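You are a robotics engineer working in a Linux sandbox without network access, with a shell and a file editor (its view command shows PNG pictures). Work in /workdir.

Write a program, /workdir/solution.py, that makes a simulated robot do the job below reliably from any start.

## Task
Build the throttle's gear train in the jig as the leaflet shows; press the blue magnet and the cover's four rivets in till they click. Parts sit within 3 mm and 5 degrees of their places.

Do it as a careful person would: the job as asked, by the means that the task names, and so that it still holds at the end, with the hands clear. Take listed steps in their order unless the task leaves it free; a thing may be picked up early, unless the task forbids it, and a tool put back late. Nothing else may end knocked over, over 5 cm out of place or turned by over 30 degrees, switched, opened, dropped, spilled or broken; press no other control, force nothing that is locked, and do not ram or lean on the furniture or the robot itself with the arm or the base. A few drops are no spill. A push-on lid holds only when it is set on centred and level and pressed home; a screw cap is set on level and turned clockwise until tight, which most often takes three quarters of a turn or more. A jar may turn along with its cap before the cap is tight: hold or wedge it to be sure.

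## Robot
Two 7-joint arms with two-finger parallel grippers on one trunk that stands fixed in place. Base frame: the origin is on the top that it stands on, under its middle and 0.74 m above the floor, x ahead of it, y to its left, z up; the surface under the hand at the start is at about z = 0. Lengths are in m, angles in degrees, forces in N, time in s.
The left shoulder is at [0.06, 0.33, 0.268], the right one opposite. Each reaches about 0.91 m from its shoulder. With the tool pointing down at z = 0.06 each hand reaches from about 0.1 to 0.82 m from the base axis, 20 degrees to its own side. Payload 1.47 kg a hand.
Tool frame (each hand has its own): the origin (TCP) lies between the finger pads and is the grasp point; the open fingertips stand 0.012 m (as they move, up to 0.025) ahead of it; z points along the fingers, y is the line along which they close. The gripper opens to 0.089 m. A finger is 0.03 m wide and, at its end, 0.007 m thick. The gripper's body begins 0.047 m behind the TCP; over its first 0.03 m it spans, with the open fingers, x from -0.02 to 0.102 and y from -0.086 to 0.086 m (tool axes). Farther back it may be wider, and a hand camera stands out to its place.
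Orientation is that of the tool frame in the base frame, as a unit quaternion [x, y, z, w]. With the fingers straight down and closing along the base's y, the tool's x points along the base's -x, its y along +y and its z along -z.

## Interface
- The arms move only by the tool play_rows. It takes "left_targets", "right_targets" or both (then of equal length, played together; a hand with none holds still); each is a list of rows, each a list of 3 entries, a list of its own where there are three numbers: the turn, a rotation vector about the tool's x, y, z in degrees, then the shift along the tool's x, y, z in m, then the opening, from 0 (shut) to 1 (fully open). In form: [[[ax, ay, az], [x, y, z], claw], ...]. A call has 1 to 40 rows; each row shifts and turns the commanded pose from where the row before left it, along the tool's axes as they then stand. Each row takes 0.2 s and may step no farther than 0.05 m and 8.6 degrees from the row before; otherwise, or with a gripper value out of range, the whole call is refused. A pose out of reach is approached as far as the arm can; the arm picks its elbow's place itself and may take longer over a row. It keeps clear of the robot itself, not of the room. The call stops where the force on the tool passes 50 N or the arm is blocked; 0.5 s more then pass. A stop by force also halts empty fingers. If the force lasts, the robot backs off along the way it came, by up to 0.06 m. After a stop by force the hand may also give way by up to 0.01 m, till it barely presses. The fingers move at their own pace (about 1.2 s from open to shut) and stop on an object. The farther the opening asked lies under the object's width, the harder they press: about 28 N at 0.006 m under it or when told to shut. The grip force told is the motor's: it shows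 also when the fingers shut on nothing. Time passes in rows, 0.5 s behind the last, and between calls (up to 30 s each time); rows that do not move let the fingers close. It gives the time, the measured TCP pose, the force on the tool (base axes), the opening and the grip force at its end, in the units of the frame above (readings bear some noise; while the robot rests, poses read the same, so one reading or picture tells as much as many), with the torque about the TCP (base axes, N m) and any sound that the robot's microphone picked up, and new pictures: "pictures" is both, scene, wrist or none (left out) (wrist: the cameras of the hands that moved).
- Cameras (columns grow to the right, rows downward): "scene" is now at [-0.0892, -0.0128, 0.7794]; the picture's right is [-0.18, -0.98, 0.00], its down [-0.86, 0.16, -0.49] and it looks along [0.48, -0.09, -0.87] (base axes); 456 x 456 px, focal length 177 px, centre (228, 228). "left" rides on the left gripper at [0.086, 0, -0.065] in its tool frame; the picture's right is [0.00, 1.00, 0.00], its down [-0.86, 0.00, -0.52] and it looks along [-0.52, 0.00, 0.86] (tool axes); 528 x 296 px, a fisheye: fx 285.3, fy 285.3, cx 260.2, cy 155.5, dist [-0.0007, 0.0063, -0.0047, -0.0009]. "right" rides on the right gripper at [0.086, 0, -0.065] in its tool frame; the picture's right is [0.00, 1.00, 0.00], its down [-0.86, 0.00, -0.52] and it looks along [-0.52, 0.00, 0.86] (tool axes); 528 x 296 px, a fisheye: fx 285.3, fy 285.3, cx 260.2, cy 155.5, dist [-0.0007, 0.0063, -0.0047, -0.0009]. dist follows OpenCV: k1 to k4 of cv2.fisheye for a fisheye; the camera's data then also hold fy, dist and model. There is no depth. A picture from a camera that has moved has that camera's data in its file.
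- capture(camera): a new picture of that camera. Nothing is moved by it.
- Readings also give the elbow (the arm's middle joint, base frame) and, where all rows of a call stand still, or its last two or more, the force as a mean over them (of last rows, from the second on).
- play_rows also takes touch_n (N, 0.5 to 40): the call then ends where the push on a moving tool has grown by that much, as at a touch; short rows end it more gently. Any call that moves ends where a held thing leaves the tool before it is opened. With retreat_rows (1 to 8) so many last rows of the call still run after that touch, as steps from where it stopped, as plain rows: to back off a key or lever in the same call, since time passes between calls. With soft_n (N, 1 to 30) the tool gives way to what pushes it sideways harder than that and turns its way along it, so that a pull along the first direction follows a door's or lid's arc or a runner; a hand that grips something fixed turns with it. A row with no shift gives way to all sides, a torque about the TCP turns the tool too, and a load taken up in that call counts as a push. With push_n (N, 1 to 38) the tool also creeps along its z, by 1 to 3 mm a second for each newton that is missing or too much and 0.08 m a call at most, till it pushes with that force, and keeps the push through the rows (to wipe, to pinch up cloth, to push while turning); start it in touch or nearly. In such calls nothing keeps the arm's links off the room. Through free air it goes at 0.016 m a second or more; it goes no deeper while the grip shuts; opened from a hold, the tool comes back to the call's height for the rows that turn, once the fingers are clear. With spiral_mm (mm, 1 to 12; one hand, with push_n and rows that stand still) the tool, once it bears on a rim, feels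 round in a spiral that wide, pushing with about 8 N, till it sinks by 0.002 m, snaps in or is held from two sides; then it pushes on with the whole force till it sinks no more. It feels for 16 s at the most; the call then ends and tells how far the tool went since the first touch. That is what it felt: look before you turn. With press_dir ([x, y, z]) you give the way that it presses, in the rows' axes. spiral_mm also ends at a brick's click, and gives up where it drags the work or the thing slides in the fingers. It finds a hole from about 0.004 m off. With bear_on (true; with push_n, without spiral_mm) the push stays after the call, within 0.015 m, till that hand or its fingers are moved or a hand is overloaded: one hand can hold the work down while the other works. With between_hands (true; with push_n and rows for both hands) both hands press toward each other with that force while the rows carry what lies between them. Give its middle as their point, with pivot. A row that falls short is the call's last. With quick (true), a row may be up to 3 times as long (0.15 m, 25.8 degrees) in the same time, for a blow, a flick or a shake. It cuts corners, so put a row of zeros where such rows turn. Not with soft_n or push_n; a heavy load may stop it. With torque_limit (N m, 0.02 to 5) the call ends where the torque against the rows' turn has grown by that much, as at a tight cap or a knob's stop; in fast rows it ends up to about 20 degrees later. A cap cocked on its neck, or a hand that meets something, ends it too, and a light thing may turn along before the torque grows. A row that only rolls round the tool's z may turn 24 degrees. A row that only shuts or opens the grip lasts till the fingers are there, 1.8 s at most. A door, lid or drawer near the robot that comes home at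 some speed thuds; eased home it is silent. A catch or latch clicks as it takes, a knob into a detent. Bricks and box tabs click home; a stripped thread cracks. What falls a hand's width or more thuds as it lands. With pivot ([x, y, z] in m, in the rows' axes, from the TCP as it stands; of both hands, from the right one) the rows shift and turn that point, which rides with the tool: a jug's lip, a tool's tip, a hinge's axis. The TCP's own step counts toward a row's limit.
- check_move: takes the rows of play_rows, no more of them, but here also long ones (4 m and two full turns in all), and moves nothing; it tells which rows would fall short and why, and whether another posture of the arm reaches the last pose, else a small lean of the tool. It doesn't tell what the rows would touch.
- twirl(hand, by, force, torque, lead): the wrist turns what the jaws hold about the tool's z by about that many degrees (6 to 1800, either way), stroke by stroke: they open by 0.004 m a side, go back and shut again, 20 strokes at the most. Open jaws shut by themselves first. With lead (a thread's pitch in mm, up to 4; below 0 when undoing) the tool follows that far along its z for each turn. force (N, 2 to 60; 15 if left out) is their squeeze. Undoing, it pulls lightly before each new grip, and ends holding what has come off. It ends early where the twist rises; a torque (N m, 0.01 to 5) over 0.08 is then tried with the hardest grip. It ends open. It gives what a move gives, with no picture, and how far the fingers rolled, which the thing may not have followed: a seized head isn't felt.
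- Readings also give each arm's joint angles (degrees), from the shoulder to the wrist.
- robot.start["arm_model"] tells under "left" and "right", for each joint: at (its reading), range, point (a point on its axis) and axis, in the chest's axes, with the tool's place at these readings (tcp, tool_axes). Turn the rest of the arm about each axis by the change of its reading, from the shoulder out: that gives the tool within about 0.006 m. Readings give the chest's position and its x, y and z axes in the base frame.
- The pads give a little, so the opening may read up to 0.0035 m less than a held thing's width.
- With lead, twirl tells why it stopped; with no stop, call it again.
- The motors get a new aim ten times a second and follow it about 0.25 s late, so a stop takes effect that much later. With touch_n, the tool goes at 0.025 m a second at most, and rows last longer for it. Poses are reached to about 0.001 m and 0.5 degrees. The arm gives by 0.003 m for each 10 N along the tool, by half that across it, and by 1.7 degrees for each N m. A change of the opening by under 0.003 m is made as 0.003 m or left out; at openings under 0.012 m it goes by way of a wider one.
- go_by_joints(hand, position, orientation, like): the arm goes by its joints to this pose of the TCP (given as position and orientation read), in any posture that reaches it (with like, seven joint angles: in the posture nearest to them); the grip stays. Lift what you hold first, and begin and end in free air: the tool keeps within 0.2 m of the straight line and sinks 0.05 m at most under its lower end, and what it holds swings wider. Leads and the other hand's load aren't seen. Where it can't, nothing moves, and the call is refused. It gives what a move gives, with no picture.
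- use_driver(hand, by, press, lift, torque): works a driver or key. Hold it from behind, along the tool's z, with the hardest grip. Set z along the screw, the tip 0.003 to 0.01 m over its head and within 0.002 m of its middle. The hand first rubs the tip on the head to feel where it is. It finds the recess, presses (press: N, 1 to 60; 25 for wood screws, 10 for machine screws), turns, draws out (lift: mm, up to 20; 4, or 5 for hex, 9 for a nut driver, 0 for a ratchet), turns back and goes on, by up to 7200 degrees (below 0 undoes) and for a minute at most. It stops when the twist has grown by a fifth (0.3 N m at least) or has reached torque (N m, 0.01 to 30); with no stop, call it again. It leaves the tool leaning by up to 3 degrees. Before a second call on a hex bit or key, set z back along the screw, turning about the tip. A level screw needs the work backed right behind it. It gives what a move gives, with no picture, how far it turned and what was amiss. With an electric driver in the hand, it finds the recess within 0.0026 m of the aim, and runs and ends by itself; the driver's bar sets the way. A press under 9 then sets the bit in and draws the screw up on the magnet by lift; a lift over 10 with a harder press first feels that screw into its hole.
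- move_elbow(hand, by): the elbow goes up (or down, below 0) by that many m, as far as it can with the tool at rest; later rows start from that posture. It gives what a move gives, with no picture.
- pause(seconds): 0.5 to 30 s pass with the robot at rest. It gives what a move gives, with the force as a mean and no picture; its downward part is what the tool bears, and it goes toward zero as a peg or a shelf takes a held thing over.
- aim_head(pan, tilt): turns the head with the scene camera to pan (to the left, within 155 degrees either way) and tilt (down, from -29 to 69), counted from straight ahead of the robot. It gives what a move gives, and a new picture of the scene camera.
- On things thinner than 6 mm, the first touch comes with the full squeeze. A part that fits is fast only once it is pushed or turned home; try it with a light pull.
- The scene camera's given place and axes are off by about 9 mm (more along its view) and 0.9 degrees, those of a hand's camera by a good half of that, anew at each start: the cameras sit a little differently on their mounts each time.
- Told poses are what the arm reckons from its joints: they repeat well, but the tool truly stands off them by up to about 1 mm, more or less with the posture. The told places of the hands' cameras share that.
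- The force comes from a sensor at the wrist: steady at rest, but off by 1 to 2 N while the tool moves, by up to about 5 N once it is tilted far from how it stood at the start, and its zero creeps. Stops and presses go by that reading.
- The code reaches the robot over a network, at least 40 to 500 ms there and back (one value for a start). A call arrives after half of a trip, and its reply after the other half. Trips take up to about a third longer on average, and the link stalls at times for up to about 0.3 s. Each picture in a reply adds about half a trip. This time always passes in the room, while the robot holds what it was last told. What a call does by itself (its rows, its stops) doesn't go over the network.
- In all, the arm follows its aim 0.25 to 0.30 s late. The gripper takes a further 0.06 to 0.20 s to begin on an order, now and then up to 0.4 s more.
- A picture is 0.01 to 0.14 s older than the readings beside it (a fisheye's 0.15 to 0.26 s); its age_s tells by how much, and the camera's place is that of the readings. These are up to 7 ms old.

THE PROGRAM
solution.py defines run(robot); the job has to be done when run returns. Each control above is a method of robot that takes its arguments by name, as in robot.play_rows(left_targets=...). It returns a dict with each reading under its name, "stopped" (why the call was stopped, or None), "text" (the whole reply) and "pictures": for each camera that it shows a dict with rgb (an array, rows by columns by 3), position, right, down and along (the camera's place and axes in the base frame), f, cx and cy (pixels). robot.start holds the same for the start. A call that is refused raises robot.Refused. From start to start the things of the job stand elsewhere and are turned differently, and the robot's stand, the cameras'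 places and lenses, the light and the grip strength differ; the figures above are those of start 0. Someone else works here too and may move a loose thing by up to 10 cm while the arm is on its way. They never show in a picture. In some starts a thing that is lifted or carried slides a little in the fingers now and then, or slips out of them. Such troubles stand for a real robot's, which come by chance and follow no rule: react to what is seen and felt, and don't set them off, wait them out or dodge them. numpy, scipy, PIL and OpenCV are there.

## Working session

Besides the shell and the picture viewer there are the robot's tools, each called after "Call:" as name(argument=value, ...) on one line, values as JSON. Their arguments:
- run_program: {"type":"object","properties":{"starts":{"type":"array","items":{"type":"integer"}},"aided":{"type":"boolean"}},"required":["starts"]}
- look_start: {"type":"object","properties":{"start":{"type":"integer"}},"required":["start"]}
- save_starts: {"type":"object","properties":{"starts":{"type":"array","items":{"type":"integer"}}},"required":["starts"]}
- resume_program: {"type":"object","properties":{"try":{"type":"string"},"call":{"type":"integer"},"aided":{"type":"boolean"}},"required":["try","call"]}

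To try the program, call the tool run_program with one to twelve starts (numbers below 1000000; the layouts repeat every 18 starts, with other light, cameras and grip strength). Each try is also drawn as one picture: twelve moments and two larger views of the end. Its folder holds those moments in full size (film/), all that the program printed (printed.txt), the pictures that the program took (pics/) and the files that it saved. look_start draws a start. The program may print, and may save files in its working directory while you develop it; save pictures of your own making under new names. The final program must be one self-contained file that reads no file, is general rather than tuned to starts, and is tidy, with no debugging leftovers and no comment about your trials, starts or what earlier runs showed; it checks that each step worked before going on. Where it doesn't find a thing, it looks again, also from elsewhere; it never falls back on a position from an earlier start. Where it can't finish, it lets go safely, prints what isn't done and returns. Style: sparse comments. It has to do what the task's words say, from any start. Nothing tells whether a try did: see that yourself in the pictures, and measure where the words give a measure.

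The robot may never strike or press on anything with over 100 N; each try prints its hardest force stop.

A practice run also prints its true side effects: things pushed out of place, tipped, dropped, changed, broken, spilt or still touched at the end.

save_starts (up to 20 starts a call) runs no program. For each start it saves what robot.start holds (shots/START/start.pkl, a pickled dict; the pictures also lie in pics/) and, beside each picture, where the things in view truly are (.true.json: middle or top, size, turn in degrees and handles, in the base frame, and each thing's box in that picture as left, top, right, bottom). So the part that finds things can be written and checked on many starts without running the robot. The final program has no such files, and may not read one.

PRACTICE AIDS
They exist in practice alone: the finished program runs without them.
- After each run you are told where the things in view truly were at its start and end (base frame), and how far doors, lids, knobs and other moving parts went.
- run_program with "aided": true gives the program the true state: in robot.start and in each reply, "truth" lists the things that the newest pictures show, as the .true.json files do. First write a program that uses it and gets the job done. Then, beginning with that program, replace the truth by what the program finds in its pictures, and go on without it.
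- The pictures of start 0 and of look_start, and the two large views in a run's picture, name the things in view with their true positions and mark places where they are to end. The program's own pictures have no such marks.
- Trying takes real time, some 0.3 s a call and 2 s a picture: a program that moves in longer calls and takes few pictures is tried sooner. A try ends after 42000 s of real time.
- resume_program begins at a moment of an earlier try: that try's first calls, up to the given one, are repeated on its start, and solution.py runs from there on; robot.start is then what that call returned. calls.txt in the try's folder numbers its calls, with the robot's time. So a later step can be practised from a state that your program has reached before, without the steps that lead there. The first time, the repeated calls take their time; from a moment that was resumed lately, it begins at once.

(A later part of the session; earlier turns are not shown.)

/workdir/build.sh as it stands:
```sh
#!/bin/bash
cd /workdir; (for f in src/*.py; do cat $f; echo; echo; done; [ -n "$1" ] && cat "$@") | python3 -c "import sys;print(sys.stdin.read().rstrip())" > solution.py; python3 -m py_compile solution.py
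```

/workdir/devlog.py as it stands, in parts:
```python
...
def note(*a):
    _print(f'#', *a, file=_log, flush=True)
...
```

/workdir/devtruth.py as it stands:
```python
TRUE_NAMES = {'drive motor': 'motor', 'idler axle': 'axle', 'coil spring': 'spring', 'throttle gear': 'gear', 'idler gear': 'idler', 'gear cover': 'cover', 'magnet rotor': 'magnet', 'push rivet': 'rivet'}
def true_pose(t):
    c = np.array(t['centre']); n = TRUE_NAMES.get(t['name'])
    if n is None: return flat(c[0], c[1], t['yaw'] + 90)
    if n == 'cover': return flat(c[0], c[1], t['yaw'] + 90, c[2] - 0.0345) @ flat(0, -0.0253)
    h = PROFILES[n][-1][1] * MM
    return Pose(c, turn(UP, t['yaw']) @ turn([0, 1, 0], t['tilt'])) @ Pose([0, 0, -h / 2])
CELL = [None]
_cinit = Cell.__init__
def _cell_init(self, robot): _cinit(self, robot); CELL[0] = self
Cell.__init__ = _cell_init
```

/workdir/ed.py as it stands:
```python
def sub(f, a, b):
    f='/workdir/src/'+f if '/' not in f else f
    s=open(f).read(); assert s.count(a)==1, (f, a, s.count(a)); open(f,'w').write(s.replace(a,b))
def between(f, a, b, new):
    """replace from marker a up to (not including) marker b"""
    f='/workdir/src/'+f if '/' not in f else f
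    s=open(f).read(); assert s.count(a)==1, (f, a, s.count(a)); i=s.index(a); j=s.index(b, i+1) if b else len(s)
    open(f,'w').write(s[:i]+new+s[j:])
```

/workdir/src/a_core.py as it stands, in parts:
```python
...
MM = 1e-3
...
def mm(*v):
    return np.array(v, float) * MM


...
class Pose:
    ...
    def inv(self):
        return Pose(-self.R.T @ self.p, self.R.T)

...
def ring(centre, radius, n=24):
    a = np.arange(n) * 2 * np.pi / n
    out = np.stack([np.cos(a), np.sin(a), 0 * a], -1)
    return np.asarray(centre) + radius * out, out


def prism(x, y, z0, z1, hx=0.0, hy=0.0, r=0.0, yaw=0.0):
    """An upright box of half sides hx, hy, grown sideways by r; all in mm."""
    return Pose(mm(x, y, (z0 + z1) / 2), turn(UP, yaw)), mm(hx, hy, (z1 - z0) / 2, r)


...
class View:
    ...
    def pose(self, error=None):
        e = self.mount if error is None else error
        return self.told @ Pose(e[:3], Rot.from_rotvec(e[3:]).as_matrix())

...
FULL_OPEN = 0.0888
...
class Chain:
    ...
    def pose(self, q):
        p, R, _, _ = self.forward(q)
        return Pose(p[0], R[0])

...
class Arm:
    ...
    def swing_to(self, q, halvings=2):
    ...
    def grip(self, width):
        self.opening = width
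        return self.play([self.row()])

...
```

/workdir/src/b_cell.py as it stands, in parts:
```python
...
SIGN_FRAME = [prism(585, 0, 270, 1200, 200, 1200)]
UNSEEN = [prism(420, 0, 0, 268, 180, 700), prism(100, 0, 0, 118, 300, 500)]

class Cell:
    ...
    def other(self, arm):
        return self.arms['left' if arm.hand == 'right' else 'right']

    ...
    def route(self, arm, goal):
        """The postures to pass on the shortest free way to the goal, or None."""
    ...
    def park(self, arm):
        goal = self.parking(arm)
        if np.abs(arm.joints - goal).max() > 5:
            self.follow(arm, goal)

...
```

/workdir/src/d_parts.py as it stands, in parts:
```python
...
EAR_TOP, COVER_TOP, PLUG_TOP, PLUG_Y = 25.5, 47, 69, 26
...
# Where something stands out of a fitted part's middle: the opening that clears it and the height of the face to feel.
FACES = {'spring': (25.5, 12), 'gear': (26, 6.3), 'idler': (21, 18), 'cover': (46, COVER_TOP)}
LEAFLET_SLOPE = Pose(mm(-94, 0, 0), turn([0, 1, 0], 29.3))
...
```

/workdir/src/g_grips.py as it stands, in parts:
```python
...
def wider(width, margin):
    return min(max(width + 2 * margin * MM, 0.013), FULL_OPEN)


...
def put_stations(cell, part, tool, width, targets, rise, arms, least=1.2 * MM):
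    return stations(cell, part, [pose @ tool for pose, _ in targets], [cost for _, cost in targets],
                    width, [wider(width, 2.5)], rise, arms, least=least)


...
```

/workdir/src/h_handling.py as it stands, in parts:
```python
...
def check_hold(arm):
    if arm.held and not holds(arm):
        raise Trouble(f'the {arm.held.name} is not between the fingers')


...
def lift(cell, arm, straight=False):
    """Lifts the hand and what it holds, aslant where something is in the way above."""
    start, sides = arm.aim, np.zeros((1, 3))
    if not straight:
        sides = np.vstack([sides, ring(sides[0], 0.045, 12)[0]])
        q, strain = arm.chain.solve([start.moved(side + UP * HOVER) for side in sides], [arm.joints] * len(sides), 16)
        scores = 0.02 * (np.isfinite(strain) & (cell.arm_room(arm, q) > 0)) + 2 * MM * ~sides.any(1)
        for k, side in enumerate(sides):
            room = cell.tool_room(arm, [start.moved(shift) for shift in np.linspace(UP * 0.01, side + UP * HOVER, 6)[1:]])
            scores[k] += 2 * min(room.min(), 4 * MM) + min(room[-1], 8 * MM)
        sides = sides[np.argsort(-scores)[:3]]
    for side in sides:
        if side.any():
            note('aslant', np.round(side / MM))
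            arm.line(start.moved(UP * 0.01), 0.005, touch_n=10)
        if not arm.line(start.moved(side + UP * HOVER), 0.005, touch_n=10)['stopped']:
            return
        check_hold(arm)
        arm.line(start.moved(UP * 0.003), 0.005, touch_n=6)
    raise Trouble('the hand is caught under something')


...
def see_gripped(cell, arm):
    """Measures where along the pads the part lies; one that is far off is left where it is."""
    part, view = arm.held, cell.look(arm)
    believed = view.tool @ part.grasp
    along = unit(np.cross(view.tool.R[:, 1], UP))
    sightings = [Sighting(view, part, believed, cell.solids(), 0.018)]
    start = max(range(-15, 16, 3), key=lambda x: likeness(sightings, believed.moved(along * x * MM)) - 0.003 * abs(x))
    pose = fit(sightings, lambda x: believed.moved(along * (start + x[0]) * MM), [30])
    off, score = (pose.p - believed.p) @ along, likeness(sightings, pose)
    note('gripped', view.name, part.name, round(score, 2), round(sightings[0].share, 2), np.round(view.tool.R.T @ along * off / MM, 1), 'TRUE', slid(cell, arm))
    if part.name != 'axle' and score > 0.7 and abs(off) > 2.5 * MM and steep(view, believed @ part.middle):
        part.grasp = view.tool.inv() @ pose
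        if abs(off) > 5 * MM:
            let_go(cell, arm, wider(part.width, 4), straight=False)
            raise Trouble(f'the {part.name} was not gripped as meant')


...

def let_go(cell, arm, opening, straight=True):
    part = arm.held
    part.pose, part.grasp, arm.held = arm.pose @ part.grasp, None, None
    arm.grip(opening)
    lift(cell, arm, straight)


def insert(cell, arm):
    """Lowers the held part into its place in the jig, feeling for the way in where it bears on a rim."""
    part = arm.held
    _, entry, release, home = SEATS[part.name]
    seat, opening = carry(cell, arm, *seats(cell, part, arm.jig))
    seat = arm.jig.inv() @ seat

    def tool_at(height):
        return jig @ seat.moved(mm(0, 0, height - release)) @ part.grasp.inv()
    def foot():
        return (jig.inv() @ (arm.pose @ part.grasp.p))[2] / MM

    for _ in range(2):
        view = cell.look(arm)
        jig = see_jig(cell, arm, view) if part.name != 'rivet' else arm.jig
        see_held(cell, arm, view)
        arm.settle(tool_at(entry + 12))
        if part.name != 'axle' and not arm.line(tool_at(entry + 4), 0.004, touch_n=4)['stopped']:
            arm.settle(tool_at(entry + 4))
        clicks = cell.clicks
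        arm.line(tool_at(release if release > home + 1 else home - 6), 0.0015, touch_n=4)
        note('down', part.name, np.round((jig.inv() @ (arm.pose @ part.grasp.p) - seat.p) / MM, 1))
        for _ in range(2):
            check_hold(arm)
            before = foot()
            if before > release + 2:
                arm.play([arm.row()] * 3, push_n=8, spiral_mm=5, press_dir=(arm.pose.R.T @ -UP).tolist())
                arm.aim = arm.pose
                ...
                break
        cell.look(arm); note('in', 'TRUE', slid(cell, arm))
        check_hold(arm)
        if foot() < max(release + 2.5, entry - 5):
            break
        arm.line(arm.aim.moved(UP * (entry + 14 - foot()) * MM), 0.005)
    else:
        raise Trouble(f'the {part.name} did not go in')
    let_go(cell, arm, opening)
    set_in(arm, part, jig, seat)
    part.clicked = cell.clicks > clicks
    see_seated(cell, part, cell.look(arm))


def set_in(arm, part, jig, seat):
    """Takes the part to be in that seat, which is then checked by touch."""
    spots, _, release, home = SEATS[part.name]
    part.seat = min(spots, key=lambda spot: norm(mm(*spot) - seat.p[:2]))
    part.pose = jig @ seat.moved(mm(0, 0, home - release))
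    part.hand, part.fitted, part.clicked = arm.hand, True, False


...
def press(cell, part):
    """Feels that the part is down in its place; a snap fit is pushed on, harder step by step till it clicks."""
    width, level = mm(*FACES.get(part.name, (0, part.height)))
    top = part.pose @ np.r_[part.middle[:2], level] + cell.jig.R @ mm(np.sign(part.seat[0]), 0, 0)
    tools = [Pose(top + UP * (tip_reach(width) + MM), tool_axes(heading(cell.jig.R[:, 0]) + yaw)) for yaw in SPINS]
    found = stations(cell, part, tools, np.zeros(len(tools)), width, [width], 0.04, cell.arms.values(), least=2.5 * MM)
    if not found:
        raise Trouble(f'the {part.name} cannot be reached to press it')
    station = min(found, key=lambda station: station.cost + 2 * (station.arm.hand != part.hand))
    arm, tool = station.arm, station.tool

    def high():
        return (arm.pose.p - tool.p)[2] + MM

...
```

```bash
cd /workdir && python3 - <<'EOF'
from ed import *
sub('b_cell.py',"prism(100, 0, 0, 118, 300, 500)","prism(100, 0, 0, 95, 300, 500)")
sub('d_parts.py',"'cover': (46, COVER_TOP)}","'cover': (46, 46.4)}")
sub('h_handling.py',"cell.jig.R @ mm(np.sign(part.seat[0]), 0, 0)","cell.jig.R @ mm(2.2 * np.sign(part.seat[0]), 0, 0)")
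sub('h_handling.py',"0.04, cell.arms.values(), least=2.5 * MM)","0.04, cell.arms.values(), least=0.5 * MM)")
sub('h_handling.py',"""    start, sides = arm.aim, np.zeros((1, 3))
    if not straight:
        sides = np.vstack([sides, ring(sides[0], 0.045, 12)[0]])
""","""    start, sides = arm.aim, np.zeros((3, 3))
    if not straight:
        sides = np.vstack([sides[0], ring(sides[0], 0.045, 12)[0]])
""")
between('h_handling.py','def let_go(cell, arm, opening, straight=True):','def insert(cell, arm):','''def let_go(arm, opening):
    part = arm.held
    part.pose, part.grasp, arm.held = arm.pose @ part.grasp, None, None
    arm.grip(opening)


''')
sub('h_handling.py',"            let_go(cell, arm, wider(part.width, 4), straight=False)\n","            let_go(arm, wider(part.width, 4))\n")
sub('h_handling.py',"    let_go(cell, arm, opening)\n    set_in(arm, part, jig, seat)\n    part.clicked = cell.clicks > clicks\n","    let_go(arm, opening)\n    set_in(arm, part, jig, seat)\n    part.clicked = cell.clicks > clicks\n    lift(cell, arm, straight=True)\n")
sub('h_handling.py',"touch_n=4)\n    let_go(cell, arm, opening)","touch_n=4)\n    let_go(arm, opening)\n    lift(cell, arm, straight=True)")
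EOF
grep -h "^144 " runs/031_start24/log.txt; grep -h -A1 "spiral_mm" runs/031_*/log.txt runs/030_*/log.txt | grep -v "^--" | cut -c1-600 | sed 's/.*press_dir[^}]*}//' | paste - - | cut -c1-420
```

```text
144 t246.7 c33 r260 l insert<fit_part<run<<module> 3 {'push_n': 8, 'spiral_mm': 5, 'press_dir': [-0.0, 0.0, 1.0]} p [359.5, -2.0, 103.5] F [0.3, -12.5, 4.9] w 30.7 g 26.4  the left tool went since the first touch: [-0.0007, 0.0017, -0.0021]
 p [308.6, -67.4, 120.5] F [-1.6, 1.0, 9.7] w 5.9 g 27.0  the left tool went since the first touch: [-0.0014, -0.001, -0.0024]	# spiral axle [ 0.  -1.9 -1.1]
 p [315.1, -97.5, 137.9] F [0.3, -0.7, 0.4] w 19.9 g 27.9  the left tool went since the first touch: [-0.0002, -0.0003, -0.0067] | heard: snap | stopped in row 3 (left hand): it sank and bears again, or is held from two sides; the commanded pose is now the measured one	# spiral magnet [-1.1 -1.1 -0.6]
 p [309.6, 109.8, 109.3] F [0.4, 0.3, 0.0] w 29.0 g 26.1  the left tool went since the first touch: [0.0001, 0.0015, 0.0003] | stopped in row 3 (left hand): it sank and bears again, or is held from two sides; the commanded pose is now the measured one	# spiral motor [ 0.8  0.6 -0.1]
 p [309.5, 85.8, 123.7] F [0.8, -0.5, 0.6] w 5.9 g 26.6  the left tool went since the first touch: [-0.0002, 0.0035, -0.0122] | stopped in row 3 (left hand): it sank and bears again, or is held from two sides; the commanded pose is now the measured one	# spiral axle [1.6 2.2 2.2]
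 p [308.9, 84.1, 121.1] F [0.7, 0.1, 0.5] w 5.9 g 27.3  the left tool went since the first touch: [-0.0006, -0.0013, -0.0003] | stopped in row 3 (left hand): it sank and bears again, or is held from two sides; the commanded pose is now the measured one	# spiral axle [ 1.4  0.6 -0.4]
 p [309.1, 47.7, 123.7] F [0.1, 0.2, 0.1] w 19.2 g 27.7  the left tool went since the first touch: [-0.0005, 0.0006, -0.0003] | stopped in row 3 (left hand): it sank and bears again, or is held from two sides; the commanded pose is now the measured one	# spiral gear [ 0.5  0.5 -0.4]
 p [310.8, 75.4, 156.7] F [-12.6, -8.2, 10.1] w 19.9 g 23.8  the left tool went since the first touch: [0.0004, 0.0033, -0.0027]	# spiral cover [ 0.7  1.7 -1. ]
 p [238.1, 41.7, 124.9] F [0.8, 0.3, 1.7] w 14.0 g 28.2  the left tool went since the first touch: [0.0001, 0.0003, -0.0077] | stopped in row 3 (left hand): it sank and bears again, or is held from two sides; the commanded pose is now the measured one	# spiral rivet [ 1.4  0.5 -6. ]
 p [358.7, 10.0, 109.4] F [0.0, -0.8, 0.7] w 29.3 g 26.9  the left tool went since the first touch: [-0.0018, 0.0011, 0.0003] | stopped in row 3 (left hand): it sank and bears again, or is held from two sides; the commanded pose is now the measured one	# spiral motor [-0.9  1.1  0.4]
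 p [359.9, -16.8, 121.0] F [-0.6, -0.1, 1.4] w 5.9 g 26.8  the left tool went since the first touch: [-0.0009, 0.0007, -0.0126] | stopped in row 3 (left hand): it sank and bears again, or is held from two sides; the commanded pose is now the measured one	# spiral axle [ 0.1  0.6 -0.6]
 p [360.2, -53.6, 108.1] F [0.0, 0.5, 0.4] w 30.8 g 27.2  the left tool went since the first touch: [0.0, 0.0001, -0.01] | stopped in row 3 (left hand): it sank and bears again, or is held from two sides; the commanded pose is now the measured one	# spiral spring [-0.2  0.4  0.2]
 p [358.9, -53.1, 122.6] F [-0.4, -0.6, 0.3] w 19.5 g 20.8  the left tool went since the first touch: [-0.0009, 0.0006, -0.0007] | stopped in row 3 (left hand): it sank and bears again, or is held from two sides; the commanded pose is now the measured one	# spiral gear [-1.   0.3 -1.1]
 p [360.1, -53.0, 135.1] F [0.5, 0.9, 1.2] w 19.5 g 28.0  the right tool went since the first touch: [-0.0004, -0.0004, -0.0067] | heard: snap | stopped in row 3 (right hand): it sank and bears again, or is held from two sides; the commanded pose is now the measured one	# spiral magnet [-0.  -0.2 -0.9]
 p [288.7, -34.4, 113.6] F [-0.7, -3.0, 0.9] w 14.0 g 19.9  the right tool went since the first touch: [-0.0019, -0.0004, -0.0127] | stopped in row 3 (right hand): it sank and bears again, or is held from two sides; the commanded pose is now the measured one	# spiral rivet [-1.4 -0.7 -5.9]
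 p [293.0, 8.6, 118.3] F [0.4, -1.2, 1.3] w 14.0 g 19.6  the right tool went since the first touch: [-0.0012, -0.0012, -0.0124] | stopped in row 3 (right hand): it sank and bears again, or is held from two sides; the commanded pose is now the measured one	# spiral rivet [ 0.1 -1.3 -6.6]
 p [354.8, 53.1, 112.4] F [0.5, -0.1, 0.1] w 28.8 g 27.1  the left tool went since the first touch: [-0.0011, -0.0005, -0.0004] | stopped in row 3 (left hand): it sank and bears again, or is held from two sides; the commanded pose is now the measured one	# spiral motor [-1.2 -0.3  0.8]
 p [359.8, 33.6, 121.2] F [0.5, 0.1, 0.9] w 6.0 g 27.1  the left tool went since the first touch: [-0.0007, 0.0012, -0.0134] | stopped in row 3 (left hand): it sank and bears again, or is held from two sides; the commanded pose is now the measured one	# spiral axle [-0.1  1.7  1.1]
 p [359.5, -2.0, 103.5] F [0.3, -12.5, 4.9] w 30.7 g 26.4  the left tool went since the first touch: [-0.0007, 0.0017, -0.0021]	# spiral spring [-0.4  1.6 -1.9]
 p [287.9, -15.0, 119.4] F [0.3, -0.1, 1.1] w 13.9 g 19.2  the left tool went since the first touch: [-0.0007, 0.0004, -0.0069] | stopped in row 3 (left hand): it sank and bears again, or is held from two sides; the commanded pose is now the measured one	# spiral rivet [-0.3  1.1 -6.3]
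 p [297.0, 64.1, 123.5] F [0.0, -0.4, 1.1] w 13.7 g 19.5  the left tool went since the first touch: [-0.0012, 0.0014, -0.0084] | stopped in row 3 (left hand): it sank and bears again, or is held from two sides; the commanded pose is now the measured one	# spiral rivet [-0.4  0.9 -7.4]
 p [359.5, -17.5, 121.0] F [-8.7, -6.1, 9.2] w 6.1 g 26.8  the left tool went since the first touch: [0.0, 0.0013, -0.0007]	# spiral axle [ 1.4  0.4 -0.3]
 p [358.9, -46.7, 106.1] F [0.9, -0.2, 0.4] w 31.6 g 22.6  the left tool went since the first touch: [-0.0011, 0.0007, -0.0039] | stopped in row 3 (left hand): it sank and bears again, or is held from two sides; the commanded pose is now the measured one	# spiral spring [ 0.1  0.7 -0.8]
 p [360.8, -54.2, 123.5] F [-4.1, -0.7, 8.2] w 19.7 g 27.8  the left tool went since the first touch: [0.001, 0.0006, -0.0006]	# spiral gear [ 1.8 -0.1  0. ]
 p [360.0, -52.6, 136.9] F [-0.7, 0.5, 1.5] w 20.1 g 28.0  the left tool went since the first touch: [-0.0004, 0.0018, -0.0067] | stopped in row 3 (left hand): it sank and bears again, or is held from two sides; the commanded pose is now the measured one	# spiral magnet [-0.1  1.7  0.9]
 p [423.0, 3.1, 123.4] F [-0.1, 1.0, 2.0] w 13.6 g 18.1  the left tool went since the first touch: [-0.0003, 0.0012, -0.0128] | stopped in row 3 (left hand): it sank and bears again, or is held from two sides; the commanded pose is now the measured one	# spiral rivet [-0.8  1.5 -7.7]
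 p [294.3, -3.9, 115.7] F [-0.4, 0.0, 2.7] w 13.9 g 19.6  the left tool went since the first touch: [-0.0012, 0.0009, -0.009] | stopped in row 3 (left hand): it sank and bears again, or is held from two sides; the commanded pose is now the measured one	# spiral rivet [-0.3  1.6 -4. ]
 p [289.6, -63.7, 123.2] F [0.0, 0.1, 3.0] w 13.9 g 20.4  the left tool went since the first touch: [-0.0002, 0.0016, -0.0123] | stopped in row 3 (left hand): it sank and bears again, or is held from two sides; the commanded pose is now the measured one	# spiral rivet [ 0.8  1.5 -7.7]
 p [254.3, 79.1, 122.9] F [0.1, -0.2, -0.3] w 5.5 g 26.8  the left tool went since the first touch: [-0.0009, -0.0002, -0.0126] | stopped in row 3 (left hand): it sank and bears again, or is held from two sides; the commanded pose is now the measured one	# spiral axle [-0.2 -0.9 -0.7]
 p [261.8, 49.9, 103.9] F [-0.2, 0.4, 0.7] w 30.7 g 22.7  the left tool went since the first touch: [0.0018, 0.0018, -0.0047] | stopped in row 3 (left hand): it sank and bears again, or is held from two sides; the commanded pose is now the measured one	# spiral spring [ 2.7  1.6 -4.4]
 p [266.0, 47.1, 127.0] F [-0.2, 0.7, -0.3] w 20.0 g 21.4  the left tool went since the first touch: [-0.0008, -0.0003, -0.0004] | stopped in row 3 (left hand): it sank and bears again, or is held from two sides; the commanded pose is now the measured one	# spiral gear [-0.9  0.   0.9]
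 p [259.8, 48.6, 136.6] F [-0.3, -0.2, 2.2] w 19.7 g 20.4  the left tool went since the first touch: [0.0005, 0.0011, -0.0062] | stopped in row 3 (left hand): it sank and bears again, or is held from two sides; the commanded pose is now the measured one	# spiral magnet [1.4 0.9 0.6]
 p [259.7, 74.8, 159.6] F [-0.5, -0.8, 0.1] w 20.0 g 22.9  the left tool went since the first touch: [0.0013, 0.0017, -0.0007] | stopped in row 3 (left hand): it sank and bears again, or is held from two sides; the commanded pose is now the measured one	# spiral cover [1.8 1.3 1.5]
 p [326.7, 116.0, 116.6] F [-0.1, 0.8, 0.1] w 13.6 g 16.1  the left tool went since the first touch: [0.0016, 0.0002, -0.0144] | stopped in row 3 (left hand): it sank and bears again, or is held from two sides; the commanded pose is now the measured one	# spiral rivet [ 1.7 -0.  -8.9]
 p [194.2, 103.6, 123.2] F [0.7, 0.4, 3.0] w 13.6 g 17.2  the left tool went since the first touch: [-0.0014, 0.0006, -0.0141] | stopped in row 3 (left hand): it sank and bears again, or is held from two sides; the commanded pose is now the measured one	# spiral rivet [-1.2 -0.6 -8. ]
 p [360.2, -16.6, 121.4] F [-0.1, 0.0, 0.7] w 5.8 g 26.8  the left tool went since the first touch: [0.0009, 0.0001, -0.0002] | stopped in row 3 (left hand): it sank and bears again, or is held from two sides; the commanded pose is now the measured one	# spiral axle [ 1.  -0.4 -0.6]
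 p [360.2, -52.9, 123.2] F [0.8, 1.0, 0.5] w 19.5 g 21.9  the right tool went since the first touch: [0.0001, -0.0006, -0.0002] | stopped in row 3 (right hand): it sank and bears again, or is held from two sides; the commanded pose is now the measured one	# spiral gear [ 0.8  0.3 -0.1]
 p [360.0, -52.7, 134.5] F [0.7, 1.3, 0.4] w 19.8 g 28.0  the right tool went since the first touch: [-0.0006, 0.0, -0.0066] | heard: snap | stopped in row 3 (right hand): it sank and bears again, or is held from two sides; the commanded pose is now the measured one	# spiral magnet [ 0.   0.5 -0.9]
 p [309.4, 59.4, 108.8] F [-0.2, -0.1, 0.3] w 29.9 g 23.6  the left tool went since the first touch: [-0.0005, 0.0017, -0.0322] | stopped in row 3 (left hand): it sank and bears again, or is held from two sides; the commanded pose is now the measured one	# spiral motor [ 0.1  1.9 -0. ]
 p [309.7, 33.1, 121.3] F [-0.2, 0.4, 1.2] w 6.0 g 26.8  the left tool went since the first touch: [-0.0002, 0.0013, -0.0128] | stopped in row 3 (left hand): it sank and bears again, or is held from two sides; the commanded pose is now the measured one	# spiral axle [ 0.7  1.  -0.1]
 p [308.4, -2.7, 123.0] F [-0.2, 0.8, 0.9] w 19.2 g 27.9  the left tool went since the first touch: [-0.0006, 0.0012, -0.0236] | stopped in row 3 (left hand): it sank and bears again, or is held from two sides; the commanded pose is now the measured one	# spiral gear [-0.5  1.1 -0. ]
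 p [375.2, 52.1, 120.2] F [-1.1, 1.1, 1.3] w 14.0 g 17.3  the left tool went since the first touch: [0.0, -0.0002, -0.0078] | stopped in row 3 (left hand): it sank and bears again, or is held from two sides; the commanded pose is now the measured one	# spiral rivet [-0.2  0.5 -5.5]
 p [236.6, 8.6, 119.0] F [1.6, 1.3, 0.1] w 14.0 g 19.2  the left tool went since the first touch: [-0.0009, 0.0015, -0.0114] | stopped in row 3 (left hand): it sank and bears again, or is held from two sides; the commanded pose is now the measured one	# spiral rivet [ 0.3  1.1 -6.6]
 p [359.5, 109.2, 109.4] F [0.3, -0.6, 0.5] w 30.1 g 23.6  the left tool went since the first touch: [-0.0014, 0.0012, -0.0319] | stopped in row 3 (left hand): it sank and bears again, or is held from two sides; the commanded pose is now the measured one	# spiral motor [-1.   1.2  0.2]
 p [360.3, 46.8, 124.0] F [0.0, 0.0, 0.5] w 19.2 g 21.8  the left tool went since the first touch: [-0.0006, 0.0006, -0.0233] | stopped in row 3 (left hand): it sank and bears again, or is held from two sides; the commanded pose is now the measured one	# spiral gear [-0.3  0.5 -0.3]
 p [360.2, 47.0, 135.1] F [1.2, -0.2, 0.3] w 19.5 g 21.3  the left tool went since the first touch: [-0.0003, 0.0006, -0.0068] | heard: snap | stopped in row 3 (left hand): it sank and bears again, or is held from two sides; the commanded pose is now the measured one	# spiral magnet [-0.3  0.6 -0.8]
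 p [424.4, 121.6, 118.3] F [1.4, -0.5, -0.2] w 13.9 g 19.5  the left tool went since the first touch: [-0.0003, 0.0013, -0.0026] | stopped in row 3 (left hand): it sank and bears again, or is held from two sides; the commanded pose is now the measured one	# spiral rivet [-0.3  1.5 -2.6]
 p [260.3, 9.9, 108.9] F [3.1, 0.3, 4.9] w 29.6 g 23.1  the left tool went since the first touch: [0.0005, 0.0001, 0.0]	# spiral motor [ 0.8 -0.8 -0.9]
 p [266.6, -51.1, 125.4] F [0.0, 2.0, 10.2] w 19.4 g 20.3  the left tool went since the first touch: [-0.0001, 0.0001, -0.0028]	# spiral gear [-0.4 -1.  -2.6]
 p [259.9, -53.0, 135.0] F [1.0, 0.0, 0.7] w 19.8 g 28.0  the right tool went since the first touch: [-0.0001, -0.0004, -0.0065] | heard: snap | stopped in row 3 (right hand): it sank and bears again, or is held from two sides; the commanded pose is now the measured one	# spiral magnet [ 0.3 -0.2 -0.2]
 p [259.4, -20.4, 129.7] F [0.0, 0.0, 0.3] w 14.1 g 18.5  the left tool went since the first touch: [-0.0007, -0.0027, -0.0323] | stopped in row 3 (left hand): it sank and bears again, or is held from two sides; the commanded pose is now the measured one	# spiral idler [ 0.5 -4.  -0.8]
 p [254.1, 78.6, 122.8] F [-0.2, 0.4, 0.2] w 5.5 g 27.1  the left tool went since the first touch: [-0.0012, -0.0007, -0.0128] | stopped in row 3 (left hand): it sank and bears again, or is held from two sides; the commanded pose is now the measured one	# spiral axle [-0.2 -1.2 -0.7]
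 p [261.0, 48.8, 104.3] F [0.0, 0.4, 1.2] w 30.7 g 21.4  the left tool went since the first touch: [0.0015, 0.0018, -0.0104] | stopped in row 3 (left hand): it sank and bears again, or is held from two sides; the commanded pose is now the measured one	# spiral spring [ 2.8  1.1 -4.7]
 p [263.3, 48.4, 125.6] F [1.5, -12.2, 2.0] w 19.1 g 19.9  the left tool went since the first touch: [-0.0035, 0.0012, -0.0016]	# spiral gear [-3.2  0.  -2.7]
 p [257.4, 47.5, 123.2] F [0.0, -0.2, 0.7] w 20.0 g 20.9  the left tool went since the first touch: [-0.0008, 0.0008, -0.0232] | stopped in row 3 (left hand): it sank and bears again, or is held from two sides; the commanded pose is now the measured one	# spiral gear [-0.4 -0.3 -0.9]
 p [257.6, 47.2, 122.7] F [-0.3, 0.5, -0.4] w 19.7 g 20.2  the left tool went since the first touch: [-0.0007, -0.0001, -0.0005] | stopped in row 3 (left hand): it sank and bears again, or is held from two sides; the commanded pose is now the measured one	# spiral gear [-0.5 -0.5 -1.3]
 p [257.7, 47.3, 121.9] F [0.4, 0.1, -0.3] w 19.1 g 21.1  the left tool went since the first touch: [-0.0005, 0.0001, -0.0005] | stopped in row 3 (left hand): it sank and bears again, or is held from two sides; the commanded pose is now the measured one	# spiral gear [-0.4 -0.6 -1.8]
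 p [257.0, 47.1, 121.9] F [0.0, 1.0, 0.8] w 19.7 g 20.7  the left tool went since the first touch: [-0.0011, 0.0003, -0.0178] | stopped in row 3 (left hand): it sank and bears again, or is held from two sides; the commanded pose is now the measured one	# spiral gear [-0.9 -0.4 -2. ]
 p [259.8, 133.4, 121.3] F [0.4, -0.5, 0.4] w 6.0 g 26.6  the left tool went since the first touch: [-0.0004, 0.0003, -0.0123] | stopped in row 3 (left hand): it sank and bears again, or is held from two sides; the commanded pose is now the measured one	# spiral axle [-0.1  0.2 -0.2]
 p [260.7, 97.2, 144.0] F [-0.6, 0.2, 0.0] w 19.2 g 21.6  the left tool went since the first touch: [-0.0004, 0.0001, -0.0068] | stopped in row 3 (left hand): it sank and bears again, or is held from two sides; the commanded pose is now the measured one	# spiral gear [-0.9 -0.  15.6]
 p [259.7, 97.0, 127.3] F [-0.2, 0.8, 0.6] w 19.2 g 21.7  the left tool went since the first touch: [-0.001, -0.0001, -0.0168] | stopped in row 3 (left hand): it sank and bears again, or is held from two sides; the commanded pose is now the measured one	# spiral gear [-1.9  0.  -1.1]
 p [260.6, 98.3, 135.0] F [0.4, -0.3, -2.4] w 19.6 g 21.9  the left tool went since the first touch: [-0.0001, 0.0003, -0.0009] | heard: snap | stopped in row 3 (left hand): it sank and bears again, or is held from two sides; the commanded pose is now the measured one	# spiral magnet [ 0.2  0.5 -0.8]
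```

```bash
cd /workdir && cat > devdrop.py <<'EOF'
# dev only: lets chosen parts fall once on their way to the jig
import random
_carry0 = carry
_dropped = set()
def carry(cell, arm, targets, rise):
    part = arm.held
    rnd = random.Random(hash(round(float(cell.jig.p[0]) * 1e5)) + cell.parts.index(part) + DROP_SEED)
    if id(part) not in _dropped and part.name in DROP_NAMES and rnd.random() < DROP_P:
        _dropped.add(id(part))
        found = put_stations(cell, part, part.grasp.inv(), part.width, targets, rise, [arm], least=-1.5 * MM)
        if found:
            cell.park(cell.other(arm))
            stops = cell.route(arm, found[0].posture)
            if stops:
                f = rnd.random() * len(stops); k = int(f)
                for q in stops[:k]: arm.swing_to(q)
                q = arm.joints + (stops[k] - arm.joints) * (f - k)
                if np.abs(q - arm.joints).max() > 1: arm.swing_to(q)
                keep = arm.opening
                arm.grip(min(FULL_OPEN, part.width + 0.008)); arm.grip(keep)
                note('DROP', part.name, np.round(cell.jig.inv() @ arm.pose.p / MM))
                check_hold(arm)
    return _carry0(cell, arm, targets, rise)
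EOF
cat > /tmp/dropcfg.py <<'EOF'
DROP_SEED, DROP_P, DROP_NAMES = 0, 0.6, ('motor','axle','spring','gear','magnet','idler','cover','rivet')
EOF
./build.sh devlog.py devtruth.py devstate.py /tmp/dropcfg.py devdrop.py
```

```text
(no output)
```

Call:
run_program(starts=[28,30,31,32,33,35], aided=true)

```text
start 28: the program ran to its end; ended at 733 s after 307 calls; force stops 0; side effects: none; picture: runs/032_start28/film.png
truly, at the start (base frame, m): drive motor middle [0.286, 0.098, 0.032], turned -94.0 degrees; idler axle middle [0.145, 0.138, 0.029], turned -45.0 degrees; coil spring middle [0.398, -0.025, 0.006], turned -32.0 degrees; throttle gear middle [0.177, 0.303, 0.008], turned -136.0 degrees; idler gear middle [0.109, -0.004, 0.014], turned 8.0 degrees; gear cover middle [0.54, -0.205, 0.035], turned 133.0 degrees; magnet rotor middle [0.235, 0.012, 0.007], turned 13.0 degrees; push rivet middle [0.168, -0.138, 0.007], turned -152.0 degrees; push rivet middle [0.458, -0.041, 0.007], turned -93.0 degrees; push rivet middle [0.375, -0.479, 0.007], turned -16.0 degrees; push rivet middle [0.461, -0.15, 0.007], turned 35.0 degrees; gear train leaflet middle [0.593, 0.045, 0.133], turned -48.0 degrees
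truly, at the end (base frame, m): drive motor middle [0.319, -0.092, 0.074], turned -84.0 degrees; idler axle middle [0.308, 0.069, 0.003], turned 50.0 degrees; coil spring middle [0.398, -0.025, 0.006], turned -32.0 degrees; throttle gear middle [0.177, 0.303, 0.008], turned -136.0 degrees; idler gear middle [0.109, -0.004, 0.014], turned 8.0 degrees; gear cover middle [0.54, -0.205, 0.035], turned 133.0 degrees; magnet rotor middle [0.235, 0.012, 0.007], turned 13.0 degrees; push rivet middle [0.168, -0.138, 0.007], turned -152.0 degrees; push rivet middle [0.458, -0.041, 0.007], turned -93.0 degrees; push rivet middle [0.375, -0.479, 0.007], turned -16.0 degrees; push rivet middle [0.461, -0.15, 0.007], turned 35.0 degrees
motor: the motor is not between the fingers
axle: the axle is not between the fingers
axle: the axle is not between the fingers
the magnet is no longer where it was
Stopped, as the axle could not be fitted. Not fitted: axle, spring, gear, magnet, idler, cover, rivet, rivet, rivet, rivet.

start 30: the program ran to its end; ended at 684 s after 260 calls; force stops 0; side effects: none; picture: runs/032_start30/film.png
truly, at the start (base frame, m): drive motor middle [0.35, -0.152, 0.032], turned 138.0 degrees; idler axle middle [0.3, 0.295, 0.029], turned -90.0 degrees; coil spring middle [0.358, -0.036, 0.006], turned 168.0 degrees; throttle gear middle [0.058, 0.136, 0.008], turned -122.0 degrees; idler gear middle [0.225, 0.314, 0.014], turned 103.0 degrees; gear cover middle [0.347, -0.341, 0.035], turned 51.0 degrees; magnet rotor middle [0.047, -0.094, 0.007], turned -140.0 degrees; push rivet middle [0.179, -0.119, 0.007], turned 42.0 degrees; push rivet middle [0.128, -0.242, 0.007], turned -30.0 degrees; push rivet middle [0.282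, -0.177, 0.007], turned 47.0 degrees; push rivet middle [0.415, -0.21, 0.007], turned 53.0 degrees; gear train leaflet middle [0.54, 0.074, 0.133], turned -79.0 degrees
truly, at the end (base frame, m): drive motor middle [0.26, 0.009, 0.074], turned -141.0 degrees; idler axle middle [0.26, 0.129, 0.003], turned 41.0 degrees; coil spring middle [0.358, -0.036, 0.006], turned 168.0 degrees; throttle gear middle [0.058, 0.136, 0.008], turned -122.0 degrees; idler gear middle [0.225, 0.314, 0.014], turned 103.0 degrees; gear cover middle [0.347, -0.341, 0.035], turned 51.0 degrees; magnet rotor middle [0.047, -0.094, 0.007], turned -140.0 degrees; push rivet middle [0.179, -0.119, 0.007], turned 42.0 degrees; push rivet middle [0.128, -0.242, 0.007], turned -30.0 degrees; push rivet middle [0.282, -0.177, 0.007], turned 47.0 degrees; push rivet middle [0.415, -0.21, 0.007], turned 53.0 degrees
axle: the axle is not between the fingers
Stopped, as the axle could not be fitted. Not fitted: axle, spring, gear, magnet, idler, cover, rivet, rivet, rivet, rivet.

start 31: the program ran to its end; ended at 2344 s after 1045 calls; force stops 0; side effects: none; picture: runs/032_start31/film.png
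truly, at the start (base frame, m): drive motor middle [0.467, 0.273, 0.032], turned 16.0 degrees; idler axle middle [0.4, 0.345, 0.029], turned -90.0 degrees; coil spring middle [0.206, 0.163, 0.006], turned -76.0 degrees; throttle gear middle [0.3, 0.267, 0.008], turned -63.0 degrees; idler gear middle [0.312, 0.252, 0.02], turned 122.0 degrees; gear cover middle [0.448, -0.122, 0.035], turned 20.0 degrees; magnet rotor middle [0.165, -0.053, 0.007], turned -86.0 degrees; push rivet middle [0.277, 0.046, 0.007], turned -128.0 degrees; push rivet middle [0.26, -0.383, 0.007], turned -31.0 degrees; push rivet middle [0.387, -0.297, 0.007], turned 11.0 degrees; push rivet middle [0.501, -0.248, 0.007], turned 110.0 degrees; gear train leaflet middle [0.662, 0.115, 0.133], turned -86.0 degrees
truly, at the end (base frame, m): drive motor middle [0.36, 0.059, 0.074], turned 45.0 degrees; throttle gear middle [0.3, 0.267, 0.008], turned -63.0 degrees; idler gear middle [0.312, 0.252, 0.02], turned 122.0 degrees; gear cover middle [0.448, -0.122, 0.035], turned 20.0 degrees; magnet rotor middle [0.165, -0.053, 0.007], turned -86.0 degrees; push rivet middle [0.26, -0.383, 0.007], turned -31.0 degrees; push rivet middle [0.387, -0.297, 0.007], turned 11.0 degrees; push rivet middle [0.501, -0.248, 0.007], turned 110.0 degrees
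motor: the motor is not between the fingers
motor: the motor is not between the fingers
motor: the arm did not get there
axle: the axle is not between the fingers
axle: the axle is not in its place
axle: the axle could not be measured
looking: no free way for the arm
axle: the axle could not be measured
axle: the axle is nowhere to be seen
axle: the axle is nowhere to be seen
Stopped, as the axle could not be fitted. Not fitted: axle, spring, gear, magnet, idler, cover, rivet, rivet, rivet, rivet.

start 32: the program ran to its end; ended at 1463 s after 706 calls; force stops 0; side effects: none; picture: runs/032_start32/film.png
truly, at the start (base frame, m): drive motor middle [0.359, -0.004, 0.032], turned 33.0 degrees; idler axle middle [0.4, 0.195, 0.029], turned -90.0 degrees; coil spring middle [0.408, 0.31, 0.006], turned 121.0 degrees; throttle gear middle [0.319, 0.189, 0.008], turned -177.0 degrees; idler gear middle [0.24, 0.208, 0.014], turned -74.0 degrees; gear cover middle [0.418, -0.425, 0.035], turned 179.0 degrees; magnet rotor middle [0.211, -0.191, 0.007], turned 5.0 degrees; push rivet middle [0.303, -0.506, 0.007], turned 104.0 degrees; push rivet middle [0.442, -0.29, 0.007], turned -111.0 degrees; push rivet middle [0.246, -0.34, 0.007], turned -72.0 degrees; push rivet middle [0.437, -0.209, 0.01], turned -18.0 degrees; gear train leaflet middle [0.641, -0.232, 0.133], turned -91.0 degrees
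truly, at the end (base frame, m): gear cover middle [0.36, -0.127, 0.113], turned -90.0 degrees; push rivet middle [0.317, -0.091, 0.102], turned 147.0 degrees; push rivet middle [0.403, -0.091, 0.102], turned 75.0 degrees; push rivet middle [0.412, -0.153, 0.102], turned -44.0 degrees; push rivet middle [0.308, -0.153, 0.102], turned 169.0 degrees
axle: the axle is not between the fingers
spring: the spring is not between the fingers
magnet: the magnet is not between the fingers
idler: the idler is not between the fingers
cover: the cover is not between the fingers
rivet: the rivet is not between the fingers
rivet: the rivet is not between the fingers
rivet: the rivet is not in its place
rivet: no grip was found for the rivet
rivet: no grip was found for the rivet
The gear train is built; the magnet and all four rivets clicked.

start 33: the program ran to its end; ended at 1113 s after 560 calls; force stops 0; side effects: none; picture: runs/032_start33/film.png
truly, at the start (base frame, m): drive motor middle [0.302, 0.261, 0.032], turned -78.0 degrees; idler axle middle [0.4, 0.445, 0.029], turned -90.0 degrees; coil spring middle [0.273, 0.133, 0.006], turned 162.0 degrees; throttle gear middle [0.475, 0.37, 0.008], turned -9.0 degrees; idler gear middle [0.507, 0.199, 0.014], turned -57.0 degrees; gear cover middle [0.448, -0.201, 0.035], turned 58.0 degrees; magnet rotor middle [0.265, 0.076, 0.007], turned 35.0 degrees; push rivet middle [0.452, -0.051, 0.007], turned 104.0 degrees; push rivet middle [0.188, -0.023, 0.007], turned 66.0 degrees; push rivet middle [0.236, 0.231, 0.007], turned -25.0 degrees; push rivet middle [0.181, 0.185, 0.007], turned -54.0 degrees; gear train leaflet middle [0.656, 0.133, 0.133], turned -89.0 degrees
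truly, at the end (base frame, m): drive motor middle [0.36, 0.159, 0.074], turned -65.0 degrees; idler axle middle [0.359, 0.121, 0.081], turned -85.0 degrees; coil spring middle [0.273, 0.133, 0.006], turned 162.0 degrees; throttle gear middle [0.475, 0.37, 0.008], turned -9.0 degrees; idler gear middle [0.507, 0.199, 0.014], turned -57.0 degrees; gear cover middle [0.448, -0.201, 0.035], turned 58.0 degrees; magnet rotor middle [0.265, 0.076, 0.007], turned 35.0 degrees; push rivet middle [0.452, -0.051, 0.007], turned 104.0 degrees; push rivet middle [0.188, -0.023, 0.007], turned 66.0 degrees; push rivet middle [0.236, 0.231, 0.007], turned -25.0 degrees
axle: the axle is not between the fingers
axle: the axle is not in its place
axle: the axle could not be measured
axle: the axle could not be measured
axle: no grip was found for the axle
axle: the axle is nowhere to be seen
looking: no free way for the arm
looking: no free way for the arm
axle: no grip was found for the axle
Stopped, as the axle could not be fitted. Not fitted: axle, spring, gear, magnet, idler, cover, rivet, rivet, rivet, rivet.

start 35: the program ran to its end; ended at 2037 s after 935 calls; force stops 0; side effects: none; picture: runs/032_start35/film.png
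truly, at the start (base frame, m): drive motor middle [0.143, 0.185, 0.032], turned 35.0 degrees; idler axle middle [0.3, 0.445, 0.029], turned -90.0 degrees; coil spring middle [0.106, -0.025, 0.006], turned -157.0 degrees; throttle gear middle [0.167, 0.404, 0.008], turned -85.0 degrees; idler gear middle [0.348, 0.381, 0.014], turned -111.0 degrees; gear cover middle [0.409, -0.176, 0.035], turned -44.0 degrees; magnet rotor middle [0.086, 0.057, 0.007], turned -34.0 degrees; push rivet middle [0.072, 0.162, 0.007], turned -12.0 degrees; push rivet middle [0.278, -0.172, 0.007], turned 18.0 degrees; push rivet middle [0.137, 0.028, 0.007], turned 58.0 degrees; push rivet middle [0.333, -0.041, 0.007], turned 173.0 degrees; gear train leaflet middle [0.544, 0.152, 0.133], turned -87.0 degrees
truly, at the end (base frame, m): drive motor middle [0.26, 0.159, 0.074], turned -24.0 degrees; idler axle middle [0.278, 0.153, 0.101], turned 171.0 degrees; coil spring middle [0.106, -0.025, 0.006], turned -157.0 degrees; throttle gear middle [0.167, 0.404, 0.008], turned -85.0 degrees; idler gear middle [0.348, 0.381, 0.014], turned -111.0 degrees; gear cover middle [0.409, -0.176, 0.035], turned -44.0 degrees; magnet rotor middle [0.086, 0.057, 0.007], turned -34.0 degrees; push rivet middle [0.072, 0.162, 0.007], turned -12.0 degrees; push rivet middle [0.137, 0.028, 0.007], turned 58.0 degrees; push rivet middle [0.333, -0.041, 0.007], turned 173.0 degrees
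motor: the motor is not between the fingers
axle: the axle is not between the fingers
looking: a move was refused: it found no way there; nothing moved
axle: the axle is nowhere to be seen
looking: a move was refused: it found no way there; nothing moved
axle: the axle is nowhere to be seen
axle: the axle could not be measured
axle: no grip was found for the axle
axle: no grip was found for the axle
axle: the axle is not between the fingers
Stopped, as the axle could not be fitted. Not fitted: axle, spring, gear, magnet, idler, cover, rivet, rivet, rivet, rivet.
```

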